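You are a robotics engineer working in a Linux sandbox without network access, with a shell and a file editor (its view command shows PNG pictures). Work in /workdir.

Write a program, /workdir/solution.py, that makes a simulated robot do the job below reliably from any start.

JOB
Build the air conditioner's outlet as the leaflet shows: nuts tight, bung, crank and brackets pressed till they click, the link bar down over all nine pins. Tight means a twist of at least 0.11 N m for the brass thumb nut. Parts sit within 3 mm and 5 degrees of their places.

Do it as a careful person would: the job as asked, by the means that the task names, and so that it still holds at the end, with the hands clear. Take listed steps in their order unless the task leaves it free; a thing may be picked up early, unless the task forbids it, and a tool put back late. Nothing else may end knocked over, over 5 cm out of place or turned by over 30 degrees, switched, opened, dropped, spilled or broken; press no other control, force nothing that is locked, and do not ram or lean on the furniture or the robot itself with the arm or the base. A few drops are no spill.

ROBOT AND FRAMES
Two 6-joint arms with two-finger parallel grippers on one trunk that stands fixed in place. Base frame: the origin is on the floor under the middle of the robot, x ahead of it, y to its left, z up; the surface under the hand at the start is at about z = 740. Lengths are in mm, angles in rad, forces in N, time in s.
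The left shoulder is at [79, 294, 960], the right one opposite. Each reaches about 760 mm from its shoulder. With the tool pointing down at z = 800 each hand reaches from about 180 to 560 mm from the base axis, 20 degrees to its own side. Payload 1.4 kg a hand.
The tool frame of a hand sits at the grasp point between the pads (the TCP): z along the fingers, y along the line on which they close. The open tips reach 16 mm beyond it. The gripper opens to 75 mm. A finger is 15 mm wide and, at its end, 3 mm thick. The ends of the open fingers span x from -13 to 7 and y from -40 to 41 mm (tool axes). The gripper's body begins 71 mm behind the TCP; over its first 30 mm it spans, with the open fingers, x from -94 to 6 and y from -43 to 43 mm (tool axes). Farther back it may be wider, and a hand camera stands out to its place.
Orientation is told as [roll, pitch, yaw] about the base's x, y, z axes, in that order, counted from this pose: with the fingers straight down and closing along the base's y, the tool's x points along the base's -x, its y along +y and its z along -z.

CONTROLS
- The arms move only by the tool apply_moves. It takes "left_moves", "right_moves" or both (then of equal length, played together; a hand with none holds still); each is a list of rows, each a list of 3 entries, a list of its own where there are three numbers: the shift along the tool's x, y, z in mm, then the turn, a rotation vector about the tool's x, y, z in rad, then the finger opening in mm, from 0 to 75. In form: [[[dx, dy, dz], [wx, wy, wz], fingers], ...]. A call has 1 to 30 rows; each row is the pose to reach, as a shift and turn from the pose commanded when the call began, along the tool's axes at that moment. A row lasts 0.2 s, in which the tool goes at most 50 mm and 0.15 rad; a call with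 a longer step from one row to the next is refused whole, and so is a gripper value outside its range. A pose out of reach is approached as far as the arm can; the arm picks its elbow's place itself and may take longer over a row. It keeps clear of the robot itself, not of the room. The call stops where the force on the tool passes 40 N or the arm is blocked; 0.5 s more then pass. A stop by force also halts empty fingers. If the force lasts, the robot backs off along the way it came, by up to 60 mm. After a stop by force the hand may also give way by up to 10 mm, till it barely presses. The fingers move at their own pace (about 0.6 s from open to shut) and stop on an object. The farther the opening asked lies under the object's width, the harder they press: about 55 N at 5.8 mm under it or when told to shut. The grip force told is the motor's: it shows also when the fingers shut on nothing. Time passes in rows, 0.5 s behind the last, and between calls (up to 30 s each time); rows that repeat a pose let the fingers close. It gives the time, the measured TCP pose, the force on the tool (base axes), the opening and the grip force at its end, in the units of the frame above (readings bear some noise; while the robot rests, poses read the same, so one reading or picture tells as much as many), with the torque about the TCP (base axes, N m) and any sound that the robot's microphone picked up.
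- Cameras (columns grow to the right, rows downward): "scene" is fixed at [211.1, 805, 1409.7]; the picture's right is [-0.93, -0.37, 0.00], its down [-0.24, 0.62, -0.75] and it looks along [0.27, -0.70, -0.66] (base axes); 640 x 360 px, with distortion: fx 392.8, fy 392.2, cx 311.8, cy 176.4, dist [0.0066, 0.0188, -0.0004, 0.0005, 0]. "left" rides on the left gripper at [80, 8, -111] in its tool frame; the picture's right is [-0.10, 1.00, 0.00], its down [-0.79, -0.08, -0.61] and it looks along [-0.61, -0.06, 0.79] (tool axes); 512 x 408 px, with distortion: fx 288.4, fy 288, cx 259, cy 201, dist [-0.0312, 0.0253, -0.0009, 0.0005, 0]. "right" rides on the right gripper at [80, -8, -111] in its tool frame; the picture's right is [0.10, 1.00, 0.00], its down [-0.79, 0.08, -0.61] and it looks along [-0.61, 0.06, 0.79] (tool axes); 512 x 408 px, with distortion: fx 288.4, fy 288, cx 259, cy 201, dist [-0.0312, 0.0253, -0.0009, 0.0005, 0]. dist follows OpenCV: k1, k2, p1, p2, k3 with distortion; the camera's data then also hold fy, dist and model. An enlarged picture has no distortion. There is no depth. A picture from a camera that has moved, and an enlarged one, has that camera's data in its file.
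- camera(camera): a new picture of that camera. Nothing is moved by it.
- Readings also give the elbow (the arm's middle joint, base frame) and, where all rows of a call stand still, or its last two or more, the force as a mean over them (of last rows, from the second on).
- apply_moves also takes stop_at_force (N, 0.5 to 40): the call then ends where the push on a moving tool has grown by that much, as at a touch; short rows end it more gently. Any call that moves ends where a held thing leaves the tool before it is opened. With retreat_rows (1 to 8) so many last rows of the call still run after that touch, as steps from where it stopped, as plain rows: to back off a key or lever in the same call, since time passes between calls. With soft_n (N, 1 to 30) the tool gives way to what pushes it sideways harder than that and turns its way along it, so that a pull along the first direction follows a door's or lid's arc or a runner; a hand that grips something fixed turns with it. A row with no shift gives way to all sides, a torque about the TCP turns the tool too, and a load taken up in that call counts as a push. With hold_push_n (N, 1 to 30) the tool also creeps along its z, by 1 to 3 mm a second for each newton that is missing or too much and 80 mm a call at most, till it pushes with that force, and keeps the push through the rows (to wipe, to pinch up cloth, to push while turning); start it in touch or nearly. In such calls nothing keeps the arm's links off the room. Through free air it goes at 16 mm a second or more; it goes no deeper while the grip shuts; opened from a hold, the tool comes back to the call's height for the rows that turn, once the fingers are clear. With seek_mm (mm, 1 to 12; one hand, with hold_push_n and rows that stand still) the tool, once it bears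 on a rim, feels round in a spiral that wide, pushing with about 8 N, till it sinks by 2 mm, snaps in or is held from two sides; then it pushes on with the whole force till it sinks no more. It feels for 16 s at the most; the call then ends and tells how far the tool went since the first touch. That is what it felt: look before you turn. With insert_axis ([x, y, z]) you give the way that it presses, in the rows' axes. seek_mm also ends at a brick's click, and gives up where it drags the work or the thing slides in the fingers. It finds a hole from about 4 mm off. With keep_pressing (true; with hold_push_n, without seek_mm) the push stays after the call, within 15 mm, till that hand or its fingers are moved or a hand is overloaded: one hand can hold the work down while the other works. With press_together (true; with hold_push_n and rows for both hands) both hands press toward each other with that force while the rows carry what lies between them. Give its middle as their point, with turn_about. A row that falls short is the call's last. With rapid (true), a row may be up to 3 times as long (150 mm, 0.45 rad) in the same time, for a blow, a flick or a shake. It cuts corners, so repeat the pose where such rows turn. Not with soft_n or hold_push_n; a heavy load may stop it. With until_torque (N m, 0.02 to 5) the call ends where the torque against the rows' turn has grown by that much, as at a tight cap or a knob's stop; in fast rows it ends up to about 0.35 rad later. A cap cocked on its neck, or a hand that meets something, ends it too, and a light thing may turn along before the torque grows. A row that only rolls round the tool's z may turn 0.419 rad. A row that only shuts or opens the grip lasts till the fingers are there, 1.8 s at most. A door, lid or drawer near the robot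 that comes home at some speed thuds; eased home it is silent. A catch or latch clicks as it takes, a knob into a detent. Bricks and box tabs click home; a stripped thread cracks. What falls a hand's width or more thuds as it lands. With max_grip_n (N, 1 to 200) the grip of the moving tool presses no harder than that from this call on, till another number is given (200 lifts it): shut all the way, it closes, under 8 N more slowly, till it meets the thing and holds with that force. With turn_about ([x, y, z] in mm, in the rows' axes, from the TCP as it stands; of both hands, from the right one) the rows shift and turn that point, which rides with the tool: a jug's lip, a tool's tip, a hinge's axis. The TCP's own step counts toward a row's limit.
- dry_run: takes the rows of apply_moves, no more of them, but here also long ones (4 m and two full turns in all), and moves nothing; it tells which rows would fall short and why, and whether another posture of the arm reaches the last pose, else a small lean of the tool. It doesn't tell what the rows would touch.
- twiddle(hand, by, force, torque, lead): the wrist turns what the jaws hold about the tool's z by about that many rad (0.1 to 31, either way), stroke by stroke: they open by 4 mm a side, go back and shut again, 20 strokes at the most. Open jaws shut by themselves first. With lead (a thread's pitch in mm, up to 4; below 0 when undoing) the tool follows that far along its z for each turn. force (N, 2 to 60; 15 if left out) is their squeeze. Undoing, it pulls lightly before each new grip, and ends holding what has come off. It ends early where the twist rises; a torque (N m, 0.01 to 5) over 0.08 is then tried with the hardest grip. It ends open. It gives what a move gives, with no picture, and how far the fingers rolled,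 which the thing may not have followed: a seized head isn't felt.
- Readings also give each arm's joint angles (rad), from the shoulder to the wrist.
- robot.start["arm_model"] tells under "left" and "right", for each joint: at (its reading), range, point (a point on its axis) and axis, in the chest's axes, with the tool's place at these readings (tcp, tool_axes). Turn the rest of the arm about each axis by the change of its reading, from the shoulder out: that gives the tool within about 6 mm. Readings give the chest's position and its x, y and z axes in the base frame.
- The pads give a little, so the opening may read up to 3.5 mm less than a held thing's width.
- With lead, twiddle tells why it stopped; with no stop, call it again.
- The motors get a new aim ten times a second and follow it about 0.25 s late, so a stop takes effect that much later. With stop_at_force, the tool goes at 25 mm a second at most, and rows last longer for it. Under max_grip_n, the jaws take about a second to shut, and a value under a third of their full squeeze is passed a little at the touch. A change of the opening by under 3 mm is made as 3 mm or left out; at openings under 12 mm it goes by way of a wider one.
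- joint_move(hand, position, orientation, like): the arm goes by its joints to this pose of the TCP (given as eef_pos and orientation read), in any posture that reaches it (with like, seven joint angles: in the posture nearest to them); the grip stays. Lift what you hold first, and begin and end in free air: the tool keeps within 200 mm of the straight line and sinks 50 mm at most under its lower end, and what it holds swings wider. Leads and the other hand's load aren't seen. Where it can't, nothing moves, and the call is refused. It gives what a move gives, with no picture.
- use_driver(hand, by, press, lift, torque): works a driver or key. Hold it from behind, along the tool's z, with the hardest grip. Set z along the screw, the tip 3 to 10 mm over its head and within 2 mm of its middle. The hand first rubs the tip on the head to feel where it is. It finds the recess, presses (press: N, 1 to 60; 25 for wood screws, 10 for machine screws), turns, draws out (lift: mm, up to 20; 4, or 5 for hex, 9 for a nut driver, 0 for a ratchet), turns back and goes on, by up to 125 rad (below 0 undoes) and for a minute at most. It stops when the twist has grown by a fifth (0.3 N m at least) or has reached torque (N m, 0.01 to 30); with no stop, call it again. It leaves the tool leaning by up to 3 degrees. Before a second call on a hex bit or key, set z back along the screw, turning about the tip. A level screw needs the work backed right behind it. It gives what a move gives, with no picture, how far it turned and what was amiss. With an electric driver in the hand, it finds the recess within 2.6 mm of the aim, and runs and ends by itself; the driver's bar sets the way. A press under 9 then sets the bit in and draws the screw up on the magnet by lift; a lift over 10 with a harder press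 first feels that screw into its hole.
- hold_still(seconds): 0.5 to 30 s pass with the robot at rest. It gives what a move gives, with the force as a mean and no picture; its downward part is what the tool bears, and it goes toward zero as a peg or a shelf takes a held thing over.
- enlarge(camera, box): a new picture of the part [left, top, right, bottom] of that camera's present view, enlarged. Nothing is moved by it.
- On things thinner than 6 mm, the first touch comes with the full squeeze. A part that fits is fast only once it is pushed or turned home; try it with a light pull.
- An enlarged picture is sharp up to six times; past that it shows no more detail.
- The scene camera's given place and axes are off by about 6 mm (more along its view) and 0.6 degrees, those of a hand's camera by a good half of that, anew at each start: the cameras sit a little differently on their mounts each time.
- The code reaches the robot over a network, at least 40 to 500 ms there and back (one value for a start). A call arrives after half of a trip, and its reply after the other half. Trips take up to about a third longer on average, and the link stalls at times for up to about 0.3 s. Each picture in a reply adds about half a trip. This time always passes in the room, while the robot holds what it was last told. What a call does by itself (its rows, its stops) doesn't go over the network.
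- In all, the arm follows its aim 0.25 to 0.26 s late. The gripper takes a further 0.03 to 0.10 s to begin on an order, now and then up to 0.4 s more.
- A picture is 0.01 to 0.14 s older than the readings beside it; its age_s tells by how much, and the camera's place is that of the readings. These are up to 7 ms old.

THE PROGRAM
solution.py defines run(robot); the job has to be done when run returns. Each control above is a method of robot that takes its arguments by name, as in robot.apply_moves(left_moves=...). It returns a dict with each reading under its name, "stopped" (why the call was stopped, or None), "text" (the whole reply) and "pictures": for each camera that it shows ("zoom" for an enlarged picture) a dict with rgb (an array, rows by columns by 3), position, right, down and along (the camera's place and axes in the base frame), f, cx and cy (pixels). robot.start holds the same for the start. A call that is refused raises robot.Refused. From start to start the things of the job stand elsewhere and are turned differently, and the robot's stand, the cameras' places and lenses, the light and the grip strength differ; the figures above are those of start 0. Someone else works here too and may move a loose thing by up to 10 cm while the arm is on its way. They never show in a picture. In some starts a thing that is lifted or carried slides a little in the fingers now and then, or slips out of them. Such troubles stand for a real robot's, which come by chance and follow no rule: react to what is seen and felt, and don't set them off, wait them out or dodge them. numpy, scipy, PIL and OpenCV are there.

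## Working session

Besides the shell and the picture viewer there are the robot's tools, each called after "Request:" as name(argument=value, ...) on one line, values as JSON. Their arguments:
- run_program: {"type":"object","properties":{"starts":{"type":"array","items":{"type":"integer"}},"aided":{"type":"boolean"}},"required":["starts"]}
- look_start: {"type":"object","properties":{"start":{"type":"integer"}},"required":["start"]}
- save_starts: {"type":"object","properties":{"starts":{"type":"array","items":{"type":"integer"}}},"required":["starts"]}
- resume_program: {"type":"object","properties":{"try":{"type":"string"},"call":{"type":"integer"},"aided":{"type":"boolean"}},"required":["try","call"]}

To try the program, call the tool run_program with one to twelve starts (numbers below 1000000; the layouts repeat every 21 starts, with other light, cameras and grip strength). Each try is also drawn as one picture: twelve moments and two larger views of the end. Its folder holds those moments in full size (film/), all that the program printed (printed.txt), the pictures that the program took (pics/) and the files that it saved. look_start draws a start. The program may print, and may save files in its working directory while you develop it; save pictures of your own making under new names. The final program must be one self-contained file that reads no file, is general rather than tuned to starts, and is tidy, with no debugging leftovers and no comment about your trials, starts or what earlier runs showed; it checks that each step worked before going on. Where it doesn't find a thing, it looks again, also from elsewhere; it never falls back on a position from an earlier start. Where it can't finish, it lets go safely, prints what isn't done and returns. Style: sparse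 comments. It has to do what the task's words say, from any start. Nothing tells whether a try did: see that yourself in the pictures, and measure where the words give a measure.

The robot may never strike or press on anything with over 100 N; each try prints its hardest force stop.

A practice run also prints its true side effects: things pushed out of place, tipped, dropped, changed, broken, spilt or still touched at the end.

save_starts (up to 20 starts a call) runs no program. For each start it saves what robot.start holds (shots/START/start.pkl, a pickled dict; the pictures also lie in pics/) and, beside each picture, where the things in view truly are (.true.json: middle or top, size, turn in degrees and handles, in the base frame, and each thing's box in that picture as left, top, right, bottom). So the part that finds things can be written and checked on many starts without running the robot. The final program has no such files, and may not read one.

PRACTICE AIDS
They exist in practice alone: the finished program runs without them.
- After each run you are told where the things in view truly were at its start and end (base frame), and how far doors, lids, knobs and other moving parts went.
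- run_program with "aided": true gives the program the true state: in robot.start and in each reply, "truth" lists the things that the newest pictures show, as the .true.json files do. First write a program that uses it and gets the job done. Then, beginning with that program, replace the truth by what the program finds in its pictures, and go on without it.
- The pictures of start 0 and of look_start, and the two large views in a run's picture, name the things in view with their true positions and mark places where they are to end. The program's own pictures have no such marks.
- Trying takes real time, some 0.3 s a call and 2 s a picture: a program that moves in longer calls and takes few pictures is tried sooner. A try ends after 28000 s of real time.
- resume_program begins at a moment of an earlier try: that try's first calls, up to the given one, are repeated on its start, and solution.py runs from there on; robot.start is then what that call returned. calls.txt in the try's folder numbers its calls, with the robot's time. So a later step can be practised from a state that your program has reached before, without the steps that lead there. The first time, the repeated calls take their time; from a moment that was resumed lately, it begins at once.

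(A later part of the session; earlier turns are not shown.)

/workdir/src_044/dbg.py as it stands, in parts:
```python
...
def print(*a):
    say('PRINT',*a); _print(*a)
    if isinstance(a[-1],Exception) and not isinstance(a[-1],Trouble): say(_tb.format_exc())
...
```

View /workdir/runs/044_start160/film.png

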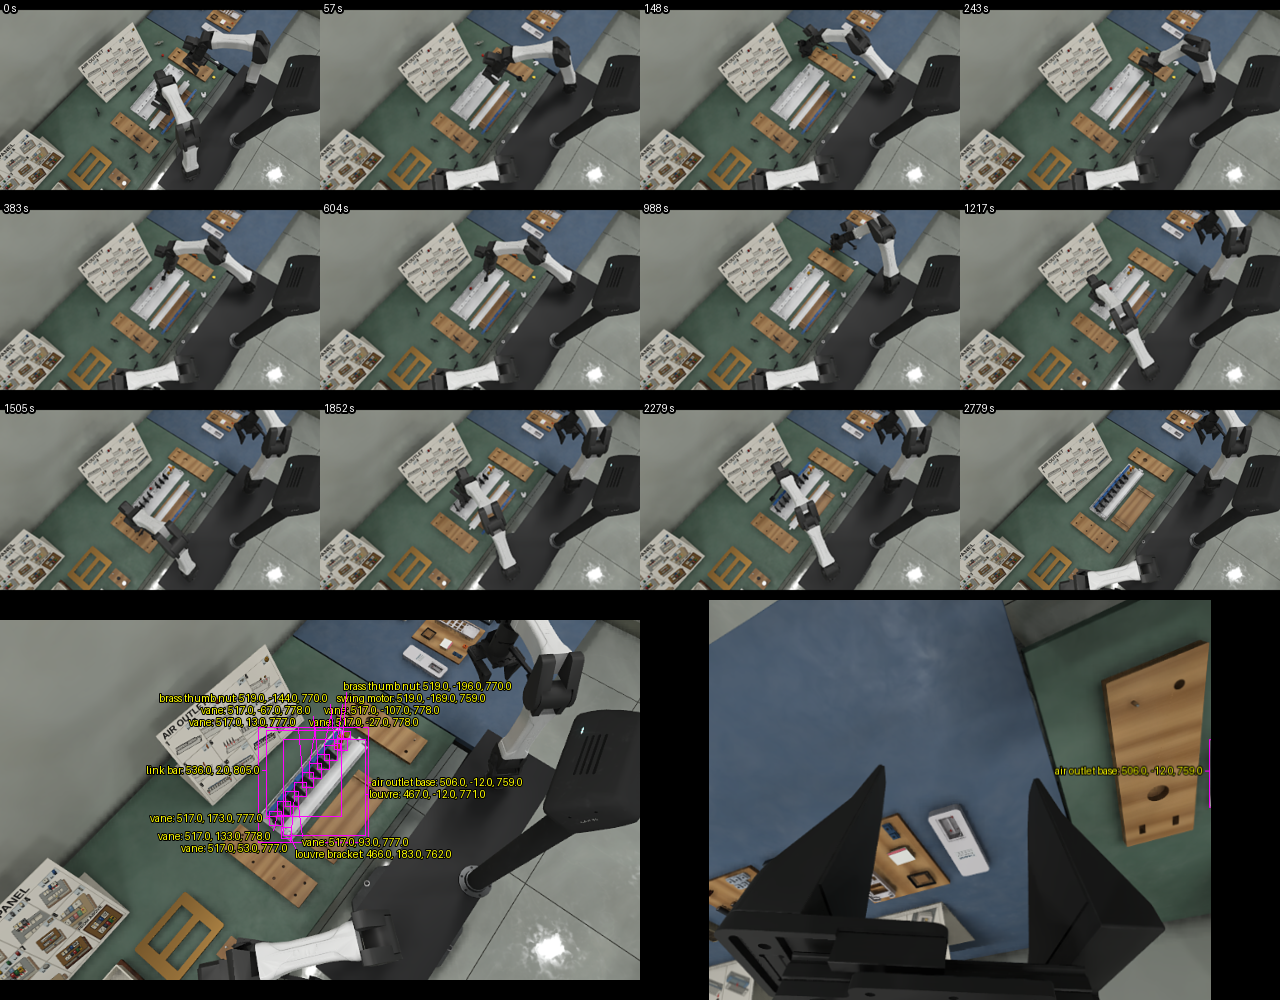

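```bash
cd /workdir; cat > /tmp/ends044.txt <<'E'
151 base 508 -66 90|v 497 -11 90|v 495 -252 90|v 496 -52 90|v 497 28 90|v 495 -171 89|v 496 -131 90|v 496 -91 90|motor 496 92 89|bar 477 -80 90|louvre 547 -67 90|bung 466 -86 0|nut 496 118 0|nut 496 66 0|br 545 -262 90|br 548 128 90
152 base 500 60 -97|v 534 242 -97|v 514 83 -99|v 500 -36 -98|v 529 203 -98|v 509 44 -97|v 505 4 -97|v 524 163 -98|v 519 123 -98|bar 532 69 -97|louvre 461 62 -97|bung 544 75 0|nut 497 -73 0|nut 490 -124 0|br 484 258 83|crank 501 -100 -97
153 base 502 -20 -90|v 514 125 -90|v 514 -75 -90|v 514 165 -89|v 513 -115 -90|v 514 -35 -90|v 514 45 -90|v 514 85 -90|v 514 5 -90|motor 514 -178 -90|bar 532 -6 -90|louvre 464 -19 -90|bung 544 -1 0|nut 515 -152 0|nut 514 -204 0|br 464 175 89
154 base 534 -48 -86|v 546 -62 -87|v 540 18 -87|v 537 58 -87|v 534 98 -87|v 549 -102 -86|v 552 -142 -87|v 543 -22 -87|v 532 138 -87|motor 559 -205 -86|bar 563 -33 -86|louvre 495 -52 -86|bung 574 -25 0|nut 560 -231 0|nut 556 -179 0|br 481 144 94
155 base 471 30 -89|v 478 215 -90|v 484 -65 -90|v 480 95 -89|v 479 175 -89|v 483 -25 -89|v 480 135 -89|v 482 56 -93|v 482 15 -89|bar 501 43 -89|louvre 432 29 -89|bung 513 51 0|br 427 224 91
156 base 508 118 -90|v 519 23 -91|v 521 303 -91|v 519 63 -91|v 520 143 -90|v 520 223 -91|v 519 103 -90|v 521 264 -91|v 520 183 -91|motor 521 -40 -91|bar 539 131 -90|louvre 469 118 89|bung 551 138 0|nut 520 -14 0|br 471 314 -90|br 468 -76 89
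157 base 471 -37 -90|v 483 -12 -91|v 483 148 -90|v 482 -132 -90|v 482 28 -90|v 483 108 -90|v 482 68 -90|v 483 -52 -90|v 482 -92 -90|motor 483 -195 -91|bar 501 -23 -90|louvre 432 -37 -90|bung 513 -17 0|nut 483 -169 0|br 431 -232 90|br 433 158 -90
158 base 473 52 -91|v 484 77 -92|v 484 37 -91|v 482 -43 -92|v 483 -3 -92|v 486 157 -91|v 487 197 -92|v 485 117 -91|v 488 237 -92|motor 482 -106 -91|bar 503 64 -91|louvre 433 50 -91|bung 515 71 0|nut 483 -80 0|br 430 -142 -91|br 438 248 88
159 base 513 111 -90|v 525 216 -90|v 525 296 -91|v 524 176 -90|v 524 96 -90|v 524 56 -90|v 525 256 -90|v 524 16 -90|v 524 136 -90|motor 526 -46 -90|bar 544 125 -90|louvre 474 110 -90|bung 555 131 0|nut 526 -73 0|nut 526 -21 0|br 474 -84 -90
160 base 506 -12 -90|v 517 173 -91|v 517 133 -91|v 517 93 -91|v 517 -27 -91|v 517 -107 -90|v 517 -67 -91|v 517 13 -89|v 517 53 -91|motor 519 -169 -90|bar 536 2 -90|louvre 467 -12 -90|bung 548 8 0|nut 519 -144 0|nut 519 -196 0|br 466 183 90
161 base 522 94 -92|v 531 39 -93|v 530 -1 -92|v 537 239 -92|v 534 119 -92|v 533 78 -91|v 535 159 -92|v 539 279 -93|v 536 199 -92|motor 530 -64 -92|bar 553 106 -92|louvre 483 95 -92|bung 564 113 0|nut 531 -38 0|br 489 290 88
162 base 536 104 -90|v 548 289 -90|v 547 249 -91|v 548 169 -90|v 547 209 -90|v 547 89 -90|v 547 49 -90|v 547 129 -91|v 547 9 -90|motor 548 -54 -90|bar 566 117 -90|louvre 497 103 -90|bung 578 124 0|nut 548 -28 0|br 497 299 90|crank 556 -54 -90
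E
cat > /tmp/ends.py <<'E'
import sys,numpy as np
for l in open(sys.argv[1]):
    s,rest=l.split(' ',1); P=[p.split() for p in rest.strip().split('|')]
    b=np.array(P[0][1:],float); V=np.array([p[1:3] for p in P if p[0]=='v'],float)
    d=np.linalg.svd(V-V.mean(0))[2][0]; a=np.degrees(np.arctan2(d[1],d[0])); a=b[2]+(a-b[2]+90)%180-90
    c,sn=np.cos(np.radians(a)),np.sin(np.radians(a)); R=np.array([[c,sn],[-sn,c]])
    out=[]
    for p in P[1:]:
        q=R@(np.array(p[1:3],float)-b[:2]); y=(float(p[3])-a+90)%180-90
        if p[0]!='v': out.append('%s %.1f,%.1f'%(p[0],*q))
    vy=[(float(p[3])-a+90)%180-90 for p in P if p[0]=='v']; vq=np.array([R@(v-b[:2]) for v in V])
    print(s,'yaw%.1f'%a,'vane yaw %.1f..%.1f'%(min(vy),max(vy)),'dx %.1f'%np.mean((vq[:,0]+25+20)%40-20),'y %.1f'%vq[:,1].mean(),'|',' '.join(out))
E
python /tmp/ends.py /tmp/ends044.txt; grep -n -i -B1 -A6 "^LOUVRE\|^BRACKET\|^SOCKETS" src/parts.py | cut -c1-170 | head -70
```

```text
151 yaw89.5 vane yaw -0.5..0.5 dx -0.5 y 11.8 | motor 157.9,13.2 bar -14.2,30.9 louvre -0.7,-39.0 bung -20.3,41.8 nut 183.9,13.5 nut 131.9,13.0 br -195.7,-38.5 br 194.3,-38.5
152 yaw-97.0 vane yaw -2.0..-0.0 dx 0.0 y 11.4 | bar -12.8,30.7 louvre 2.7,-39.0 bung -20.2,41.9 nut 132.4,13.2 nut 183.9,12.4 br -194.6,-39.9 crank 158.7,20.4
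153 yaw-90.1 vane yaw 0.1..1.1 dx -0.0 y 11.8 | motor 158.0,12.3 bar -14.1,30.0 louvre -0.9,-38.0 bung -19.1,42.0 nut 132.0,13.3 nut 184.0,12.4 br -194.9,-38.4
154 yaw-85.8 vane yaw -1.2..-0.2 dx -0.3 y 11.0 | motor 158.4,13.5 bar -12.9,30.0 louvre 1.2,-39.2 bung -20.0,41.6 nut 184.4,12.6 nut 132.3,12.4 br -195.3,-38.9
155 yaw-88.8 vane yaw -4.2..-0.2 dx 0.1 y 10.9 | bar -12.4,30.3 louvre 0.2,-39.0 bung -20.1,42.4 br -194.9,-40.0
156 yaw-90.5 vane yaw -0.5..0.5 dx -0.2 y 11.5 | motor 157.9,14.3 bar -13.2,30.9 louvre 0.3,-39.0 bung -20.3,42.8 nut 131.9,13.1 br -195.7,-38.6 br 194.3,-38.4
157 yaw-90.1 vane yaw -0.9..0.1 dx -0.0 y 11.4 | motor 158.0,12.4 bar -14.1,30.0 louvre 0.1,-39.0 bung -20.1,42.0 nut 132.0,12.3 br 195.1,-39.5 br -194.9,-38.5
158 yaw-91.2 vane yaw -0.8..0.2 dx -0.2 y 10.9 | motor 157.8,12.2 bar -12.6,29.7 louvre 2.8,-40.0 bung -19.9,41.6 nut 131.8,12.7 br 194.8,-39.0 br -195.2,-39.0
159 yaw-90.3 vane yaw -0.7..0.3 dx -0.1 y 11.2 | motor 156.9,13.7 bar -14.1,30.9 louvre 1.2,-39.0 bung -20.2,41.9 nut 183.9,13.8 nut 131.9,13.6 br 195.2,-38.1
160 yaw-90.0 vane yaw -1.0..1.0 dx 0.0 y 11.0 | motor 157.0,13.0 bar -14.0,30.0 louvre -0.0,-39.0 bung -20.0,42.0 nut 132.0,13.0 nut 184.0,13.0 br -195.0,-40.0
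161 yaw-91.8 vane yaw -1.2..0.8 dx -0.2 y 11.0 | motor 157.7,12.8 bar -12.9,30.6 louvre 0.2,-39.0 bung -20.3,41.4 nut 131.7,13.0 br -194.9,-39.0
162 yaw-90.1 vane yaw -0.9..0.1 dx -0.0 y 11.1 | motor 158.0,12.4 bar -13.1,30.0 louvre 1.1,-39.0 bung -20.1,42.0 nut 132.0,12.3 br -194.9,-39.5 crank 158.0,20.4
10-DRAIN = (-20.0, 42.0)
11:SOCKETS = ((-195.0, -39.0), (195.0, -39.0))
12-LABEL = block(118, 203, 28, 60, 4.2, 4.3)
13-MOTOR_HOLE = (45.0, 0.0)
14-BAR_HOLES = [-171.5 + 40 * i for i in range(8)] + [171.5]
15-VANE_NESTS = [(x, y) for x in (-120, -40, 40, 120) for y in (-22, 22)]
16-
17-
--
156-BAR = Kind('link bar', bar_shape(), BLUE, **LONG)
157:LOUVRE = Kind('louvre', louvre_shape(), PALE, turn=180, **LONG)
158-BUNG = Kind('bung', bung_shape(), RED, ups=ANY_WAY + ((0.88, 0, 0.48),), turn=0)
159-MOTOR = Kind('motor', motor_shape(), PALE, propped=((0.2, 1, 0), (-0.2, 1, 0), (0.33, 0, -0.94)))
160-NUT = Kind('nut', nut_shape(), BRASS, 2, ANY_WAY + ((0.8, 0, 0.6),), turn=0)
161-CRANK = Kind('crank', crank_shape(), ORANGE,
162-             ups=[(0, 0, 1)] + [(math.sin(a * DEG), math.cos(a * DEG), 0) for a in (96, -96, 60, -60, 30, -30, 0)] +
163-             [(0, -0.89, 0.46), (0, 0.42, -0.89)])
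--
165-            propped=[(x, y, 0) for x in (-0.6, 0, 0.6) for y in (-1, 1)])
166:BRACKET = Kind('bracket', bracket_shape(), PALE, 2, ANY_WAY + ((0, 1, 0),), turn=180)
167-SMALL = (BUNG, NUT, CRANK, BRACKET, MOTOR, VANE)
168-CLICKING = (BUNG, CRANK, BRACKET)
169-KINDS = SMALL + (BASE, LEAFLET, RACK, VANE_BLOCK, PARTS_BLOCK, BAR, LOUVRE)
170-BOARDS = {BASE: 4.2, RACK: 7.5, VANE_BLOCK: 15.0, PARTS_BLOCK: 15.0}
171-# Places in a board at which parts rest at another height: x, y, radius and that height.
172-HOLLOWS = {BASE: [(x, RAIL_Y, 12, RAIL_TOP) for x in VANE_X] + [(x, RAIL_Y, 6, 28.3) for x in STUD_X] +
```

```bash
cd /workdir; grep -n -A12 "^def louvre_shape\|^def bracket_shape" src/parts.py | cut -c1-170; for r in runs/043_start{131,137,144,145,147,148,132,146}; do echo "== $r"; grep -n -E "carry louvre|measure louvre|^.* at \[" $r/out.txt | tail -9 | cut -c1-190; done
```

```text
43:def bracket_shape():
44-    tenon = [level(oblong(d - 4, 4 - d, d - 10, 10 - d), z) for d, z in ((1.35, 0), (0, 1.3), (0, 10.25))]
45-    prongs = [[level(oblong(d - 5.9, 5.9 - d, y + d - 4.8, y + 4.8 - d), z)
46-               for d, z in ((0, 22.2), (0, 32.9), (2.1, 35))]
47-              for y in (10.2, -10.2)]
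48-    return Shape([tenon, block(-5.9, 5.9, -15, 15, 10.25, 22.2)] + prongs, step=1)
49-
50-
51-def motor_shape():
52-    round_end, square_end = oblong(-33, 33, -7, 7, 6), oblong(-33, 33, -7, 7, 3.5)
53-    plate = np.vstack([round_end[:5], square_end[5:15], round_end[15:]])
54-    return Shape([turned([(13.3, 0), (14.1, 1.1), (14.1, 19.4)]), slab(plate, 19.0, 19.4),
55-                  turned([(2.41, 19.4), (2.41, 30.6), (1.9, 31.1)])],
--
74:def louvre_shape():
75-    y = np.linspace(1, -1, 9)
76-    section = np.vstack([np.column_stack([21 * y, 1.1 + 7.5 * (1 - y * y)]), [[-21, 0], [21, 0]]])
77-    return Shape([moved(ACROSS, slab(section, -186, 186)), block(186, 203, -5, 5, 0, 6),
78-                  block(-203, -186, -5, 5, 0, 6)])
79-
80-
81-def rack_shape():
82-    return Shape([block(-150, 150, -62, 62, 0, 7.5)] + [block(x - 2.5, x + 2.5, -60, 60, 7.5, 18) for x in (-120, 120)],
83-                 step=4)
84-
85-
86-def vane_block_shape():
== runs/043_start131
1195:1955 c1063      at [-1.1 -1.1 12.7] [-0.5  0.2 -0.1] F [ 1.8 -0.2  0.1]
1199:1958 c1065      at [-0.1 -0.1  8.3] [-0.3  0.1  0. ] F [0.7 1.4 6.1]
1206:1965 c1070      at [-0.5  0.3 13.5] [-0.1  0.  -0.1] F [0.3 0.4 0.7]
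1210:1973 c1073      at [-0.2  0.2  5.5] [ 0.2 -0.1  0.1] F [ 0.3 -0.8  0.3]
1241:2009 c1098  carry louvre left w42.0 cost3.9 from [319.3  46.4 775.2] y93 t10 to [459.   76.4 779.9] y84 t10 base
1256:2046 c1114      at [-0.7  2.4 38.5] [ 0.2 -0.2  0.3] F [1.4 0.7 0.2]
1261:2050 c1116      at [-0.5 -0.3 15.4] [ 0.1 -0.  -0.1] F [-1.4  0.8 -0.2]
1266:2054 c1118      at [-0.5 -0.1  5.6] [-0.1  0.1 -0.3] F [-0.4 -0.6 -0.4]
1278:2065 c1125  measure louvre [  1.8 -37.9  26.1] [  2.7  -0.1 179.9] ray [-6.4 -3.7  6.7] base [497.3  60.4] -95.9
== runs/043_start137
1359:2484 c1191      at [ 0.8  0.6 14. ] [-0.  -0.4  0.2] F [-0.1  0.8  1.2]
1363:2493 c1194      at [0.2 0.3 9. ] [ 0.   0.3 -0. ] F [-2.7 -2.1  8.1]
1370:2501 c1199      at [ 0.4  0.4 14.3] [ 0.1 -0.1 -0.1] F [-1.3  0.6  0.9]
1374:2510 c1202      at [-0.3  0.7  5.8] [ 0.3  0.1 -0.1] F [ 0.1  0.  -0.2]
1407:2553 c1225  carry louvre right w42.0 cost4.0 from [351.   65.9 774.8] y-84 t15 to [432.1  52.8 779.8] y-92 t15 base
1422:2594 c1241      at [ 1.8 -0.5 38.8] [ 0.2 -0.3 -0.3] F [ 1.1  0.6 -0.1]
1427:2598 c1243      at [-0.6 -0.3 15.8] [-0.1 -0.2  0.1] F [-0.5 -0.5  1.2]
1432:2602 c1245      at [-0.8 -0.4  6. ] [ 0.   0.2 -0.2] F [-2.8 -1.8  0.3]
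1444:2614 c1252  measure louvre [  2.  -37.8  26.6] [   2.5   -0.  -180. ] ray [ 7.4 -3.1  6. ] base [470.2  50.3] -92.2
== runs/043_start144
1190:1998 c1024      at [-1.6  1.6 37.3] [ 0.2 -0.   0.2] F [-0.9  0.2  1.4]
1194:2002 c1026      at [-0.   0.4 13.7] [ 0.1 -0.1 -0. ] F [0.3 0.1 1.1]
1198:2005 c1028      at [0.2 0.1 5.6] [-0.1 -0.2  0. ] F [-0.8 -0.3  1.1]
1232:2043 c1055  carry louvre left w42.0 cost3.9 from [338.1 114.2 774.4] y90 t10 to [436.5 114.5 779.9] y89 t10 base
1247:2070 c1071      at [ 1.3  0.7 38.1] [0.2 0.2 0. ] F [ 2.  -0.3 -0.1]
1252:2074 c1073      at [ 0.9  0.1 16.6] [ 0.2 -0.  -0.1] F [0.3 0.8 0.1]
1257:2078 c1075      at [-0.6  0.9  5.3] [0.3 0.1 0. ] F [0.5 0.1 0.5]
1262:2081 c1077      at [-0.1  0.3  3.4] [ 0.2 -0.   0.1] F [-0.7  0.6  0.7]
1274:2094 c1084  measure louvre [  2.  -37.7  26.5] [  2.7  -0.1 179.9] ray [-6.6 -3.6  6.6] base [475.4 103.4] -90.7
== runs/043_start145
1228:2252 c1083      at [-0.2  0.1  7.7] [ 0.1 -0.1 -0. ] F [0.3 0.2 0.6]
1250:2294 c1105      at [-0.9  1.5 36.9] [ 0.1 -0.1  0.3] F [-0.7 -0.4  1.4]
1254:2298 c1107      at [-0.6 -0.  12.9] [ 0.2  0.  -0.3] F [-2.8 -0.6  0.3]
1258:2301 c1109      at [-0.3 -0.1  5.4] [ 0.4  0.1 -0. ] F [3.3 0.9 0.2]
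1288:2336 c1131  carry louvre left w42.0 cost4.3 from [387.7  32.3 772.6] y90 t20 to [480.   32.1 779.4] y92 t20 base
1303:2372 c1147      at [-0.4  2.1 37.6] [0.3 0.  0.3] F [-0.4  0.7  0. ]
1308:2376 c1149      at [ 0.2 -0.7 15. ] [ 0.3 -0.1 -0. ] F [ 2.6 -1.1 -1.3]
1313:2380 c1151      at [-0.2  0.7  5.4] [0.1 0.3 0.1] F [-0.2 -0.3  0. ]
1325:2392 c1158  measure louvre [  1.6 -38.2  27.1] [   2.     0.3 -180. ] ray [-7.3 -3.   6.1] base [517.9  25.2] -87.9
== runs/043_start147
1224:2360 c1060      at [-0.1  0.5  5.8] [0.2 0.1 0. ] F [ 1.  -0.3  0.6]
1244:2403 c1082      at [-0.6  0.8 35.9] [-0.1 -0.2  0.1] F [0.7 0.6 0.9]
1248:2408 c1084      at [ 0.4  0.2 13.6] [-0.  -0.2 -0. ] F [ 0.3 -0.1  0.3]
1252:2411 c1086      at [-0.1 -0.   5.4] [-0.  -0.1 -0.1] F [-2.7 -1.3  1. ]
1283:2453 c1111  carry louvre left w42.0 cost4.0 from [377.2  68.3 773.1] y86 t15 to [477.2  52.  779.7] y92 t15 base
1298:2484 c1126      at [ 1.8  0.5 39. ] [-0.1 -0.4  0.2] F [-4.4  1.4 -1.3]
1303:2489 c1128      at [-0.6  0.3 15.5] [ 0.1 -0.2 -0. ] F [ 2.6 -0.8 -1.1]
1308:2493 c1130      at [-0.3  0.4  5. ] [0.5 0.3 0. ] F [-1.   0.5  1. ]
1320:2507 c1137  measure louvre [  2.8 -38.   27.4] [   1.8    0.3 -179.9] ray [-7.3 -3.1  6.1] base [515.9  46.2] -87.7
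== runs/043_start148
1147:1818 c991      at [-0.1  0.2  3.5] [0.2 0.3 0.2] F [-3.1  0.7  0.9]
1167:1854 c1012      at [ 0.5 -0.4 36.8] [-0.3  0.2 -0.1] F [0.8 0.4 1.3]
1171:1858 c1014      at [ 0.1 -1.  13.9] [-0.6  0.2 -0. ] F [0.  0.1 0.9]
1175:1860 c1016      at [ 0.1 -0.2  6.2] [-0.  -0.1  0.1] F [-0.8  0.5  0.6]
1205:1891 c1038  carry louvre left w42.0 cost4.3 from [352.  124.7 773.6] y92 t5 to [430.4 117.1 779.8] y89 t5 base
1220:1917 c1054      at [-0.1  0.9 39.7] [0.1 0.1 0.4] F [-0.2 -0.6  0.2]
1225:1920 c1056      at [-0.5  0.3 16. ] [0.1 0.1 0. ] F [-1.4  0.4  0.9]
1230:1924 c1058      at [-0.5  0.4  5.1] [0.2 0.1 0. ] F [-0.9 -0.6  1.3]
1242:1935 c1065  measure louvre [  1.8 -38.2  27. ] [  1.7   0.1 180. ] ray [-6.6 -3.7  6.6] base [470.7 106.4] -90.6
== runs/043_start132
1187:1829 c1025      at [-0.6  1.2 35.9] [-0.4  0.1  0.2] F [ 0.1 -0.2  0.1]
1191:1832 c1027      at [-0.2  0.  12.7] [-0.3  0.2  0.1] F [-1.5  0.5  0.9]
1195:1834 c1029      at [ 0.1 -0.2  4.9] [ 0.   0.2 -0.1] F [ 0.  -0.1  1.4]
1226:1865 c1054  carry louvre left w42.0 cost3.9 from [360.1  29.3 773.6] y91 t10 to [459.5 -10.5 779.7] y89 t10 base
1250:1916 c1078  carry louvre right w42.0 cost4.0 from [361.4  20.7 772.1] y-89 t15 to [459.  -19.8 779.6] y-91 t15 base
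1265:1945 c1093      at [-0.5 -3.4 36.5] [-0.1 -0.  -0.2] F [ 1.5  0.5 -0.4]
1270:1949 c1095      at [-0.  -0.5 15.8] [-0.1 -0.  -0.2] F [ 0.1 -0.2  0.3]
1275:1952 c1097      at [0.2 0.3 4.4] [-0.1 -0.  -0. ] F [-3.4 -1.9  0.8]
1287:1962 c1104  measure louvre [ -2.1 -38.5  26.9] [  1.9  -0.3 179.9] ray [ 7.4 -3.1  6. ] base [499.4 -20.7] -91.9
== runs/043_start146
1241:2246 c1111      at [-0.9  2.4 36.6] [ 0.3 -0.2  0.4] F [0.1 0.7 1.5]
1245:2250 c1113      at [ 0.3 -0.6 13.7] [ 0.3 -0.1 -0.2] F [-0.8 -0.2  1.1]
1249:2252 c1115      at [ 0.2 -0.1 13. ] [-0. -0. -0.] F [-1.9 -0.8 -0.1]
1253:2256 c1117      at [-0.6 -0.3  5.8] [-0.1  0.   0. ] F [-0.4 -1.3  0.8]
1282:2289 c1138  carry louvre left w42.0 cost4.0 from [401.7 105.2 772.7] y87 t5 to [483.8  96.4 779.7] y-92 t5 base
1297:2321 c1154      at [-0.7 -0.6 39.2] [ 0.1 -0.1 -0.1] F [ 1.1 -1.   0.8]
1302:2325 c1156      at [-0.3 -0.  16.2] [ 0.1 -0.1 -0.1] F [-0.2  0.2  0.1]
1307:2329 c1158      at [-0.  -0.   4.5] [ 0.  -0.1 -0.2] F [-3.1  1.5  0.5]
1319:2340 c1165  measure louvre [  0.3 -38.   27.7] [0.5 0.  0.1] ray [-6.5 -4.7  5.9] base [522.3  97.1] -91.5
```

```bash
cd /workdir; for r in runs/0{36,38,40,42,43}_start*; do h=$(grep "carry louvre" $r/out.txt | tail -1 | awk '{print $5}'); m=$(grep "measure louvre \[" $r/out.txt | tail -1 | sed 's/.*measure louvre//; s/ray.*base/base/'); [ -n "$m" ] && echo "${r#runs/} $h $m"; done | cut -c1-120; grep -n "LEFT_AT" src/*.py | cut -c1-200
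```

```text
036_start100 left  [  0.8 -38.2  26.9] [   1.9    0.1 -179.9] base [512.3  74.5] -91.3
036_start101 left  [  0.3 -38.2  27.5] [1.4 0.1 0. ] base [562.9  94.2] -94.6
036_start102 left  [  0.8 -38.3  26.5] [  1.9   0.  180. ] base [475.6 101.5] -91.3
036_start103 left  [  0.9 -38.   27. ] [   1.7    0.2 -180. ] base [512.8  25.1] -88.1
036_start105 left  [  1.1 -38.2  26.6] [   1.9    0.2 -179.9] base [513.9  47.3] -88.4
036_start106 left  [  0.9 -38.1  26.6] [  2.6   0.1 180. ] base [472.2 106.6] -90.9
036_start88 right  [  0.6 -39.5  28.6] [-0.8  0.1 -0.1] base [511.  -65.6] 89.3
036_start93 left  [ -1.1 -38.9  29. ] [ 0.8 -0.1  0. ] base [505.2 113.3] -89.3
036_start96 left  [  2.6 -38.   26.1] [  2.1   0.  179.9] base [515.2 123.9] -90.1
036_start98 left  [  2.1 -37.9  26.5] [  1.8   0.1 179.9] base [526.7  96.1] -92.1
036_start99 left  [  1.5 -38.   26.2] [  2.9   0.1 179.9] base [546.2  88.8] -89.1
038_start108 right  [ -0.8 -38.   27.1] [   2.6    0.1 -180. ] base [547.4 -39.2] -95.7
038_start109 right  [  0.  -39.5  30.9] [ -0.1  -0.1 180. ] base [507.6 -69.1] 89.6
038_start110 left  [  0.9 -37.8  26.9] [  1.7  -0.  179.9] base [496.5  62.7] -95.9
038_start111 left  [  0.6 -37.8  26.4] [   1.8    0.2 -180. ] base [500.9 -21.6] -90.4
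038_start112 right  [ -0.5 -38.3  27.2] [   1.6   -0.1 -179.9] base [528.9 -48. ] -86.3
038_start113 left  [  1.6 -38.2  26.7] [   2.1    0.2 -179.9] base [469.7  28.4] -87.3
038_start114 left  [  0.1 -38.   27.1] [  2.    0.1 180. ] base [505.8 110.1] -91.0
038_start115 right  [ -0.5 -38.3  27.4] [  1.9  -0.2 180. ] base [479.5 -35.7] -95.9
038_start116 left  [  0.7 -37.9  26.9] [   2.1    0.1 -180. ] base [470.8  48.9] -92.4
038_start117 left  [  2.5 -38.1  26.5] [  2.1   0.1 179.9] base [518.8 116.6] -88.3
040_start118 left  [  1.5 -38.3  28.5] [   1.    -0.  -179.9] base [505.5 -20. ] -89.6
040_start119 left  [  2.1 -37.7  26.6] [  2.1   0.2 180. ] base [523.5  97.6] -91.9
040_start120 left  [  0.5 -38.1  27.1] [  2.3   0.1 179.9] base [542.   92.5] -90.4
040_start121 left  [  1.2 -38.2  27.1] [   1.4    0.3 -179.9] base [512.6  67.9] -90.4
040_start122 left  [  1.2 -38.   26.1] [   1.8    0.2 -180. ] base [551.7 103.8] -89.4
040_start123 left  [  1.8 -37.7  26.6] [  2.8   0.  180. ] base [476.6 102.5] -89.8
040_start124 left  [  1.5 -38.2  27.1] [   1.5    0.2 -179.9] base [518.1  30.1] -87.9
040_start125 left  [ -0.4 -38.2  27.3] [  1.5   0.1 180. ] base [521.7  98. ] -91.6
040_start126 left  [  1.5 -38.2  26.7] [   1.9    0.3 -179.9] base [515.3  45. ] -88.1
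040_start127 left  [  0.4 -38.1  27.3] [  2.1   0.1 180. ] base [471.4 104.9] -90.3
040_start129 right  [  1.7 -38.2  27.1] [   2.1   -0.  -179.9] base [540.6 -46.1] -94.8
040_start130 right  [  0.  -39.7  30.8] [ -0.1  -0.2 179.9] base [511.  -62.5] 89.6
042_start132 left  [  0.5 -37.8  27. ] [   2.     0.1 -180. ] base [499.1 -21.3] -90.4
042_start133 right  [ -0.9 -38.   26.9] [   2.1   -0.1 -180. ] base [542.5 -42. ] -90.8
042_start134 left  [  1.6 -38.   27.2] [   1.7    0.2 -179.9] base [468.2  36.8] -89.2
042_start135 left  [  2.4 -38.   26.6] [  2.5   0.  179.9] base [504.4 111.7] -90.4
042_start136 left  [  0.6 -38.2  26.9] [   1.9    0.1 -180. ] base [473.2 -36. ] -89.2
042_start138 left  [  0.6 -38.1  26.5] [  2.5  -0.2 179.9] base [513.4 119.8] -89.2
042_start139 left  [  2.3 -38.5  28.5] [   0.8    0.1 -179.9] base [505.1 -17.2] -90.2
042_start140 left  [  0.2 -38.   26.8] [  2.2  -0.1 179.9] base [528.1  94.8] -92.1
042_start141 left  [  1.  -37.9  26.7] [  2.5   0.1 180. ] base [543.4  92.4] -89.9
042_start142 left  [  0.4 -38.2  26.9] [  1.8   0.1 179.9] base [511.6  75. ] -89.8
043_start131 left  [  1.8 -37.9  26.1] [  2.7  -0.1 179.9] base [497.3  60.4] -95.9
043_start132 right  [ -2.1 -38.5  26.9] [  1.9  -0.3 179.9] base [499.4 -20.7] -91.9
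043_start137 right  [  2.  -37.8  26.6] [   2.5   -0.  -180. ] base [470.2  50.3] -92.2
043_start144 left  [  2.  -37.7  26.5] [  2.7  -0.1 179.9] base [475.4 103.4] -90.7
043_start145 left  [  1.6 -38.2  27.1] [   2.     0.3 -180. ] base [517.9  25.2] -87.9
043_start146 left  [  0.3 -38.   27.7] [0.5 0.  0.1] base [522.3  97.1] -91.5
043_start147 left  [  2.8 -38.   27.4] [   1.8    0.3 -179.9] base [515.9  46.2] -87.7
043_start148 left  [  1.8 -38.2  27. ] [  1.7   0.1 180. ] base [470.7 106.4] -90.6
src/job.py:57:    widest, highest = {NUT: (2.7, 2.5 + LEFT_AT[NUT]), BAR: (3.2, 3.6)}.get(kind, (2.7, 2.5))
src/job.py:332:        last = SNAP_TRAVEL[kind] if clicks else LEFT_AT[kind] - 0.7 if seated else 0.3
src/job.py:691:                    self.settle(hand, thing, raised(goal.T @ leg.onto, LEFT_AT[NUT] * (kind is NUT)), task.seat)
src/plan.py:130:LEFT_AT = {BUNG: -1.5, MOTOR: 1.5, NUT: 5.0, CRANK: -1.0, VANE: 1.0, BAR: 1.0, BRACKET: -1.5, LOUVRE: 1.0}
src/plan.py:415:                    served = self.grippable(thing, raised(self.world(goal), LEFT_AT[thing.kind]))
src/plan.py:612:            last, last_like = self.prices(relief, kind, raised(end, LEFT_AT[kind]), weight=weight)
```

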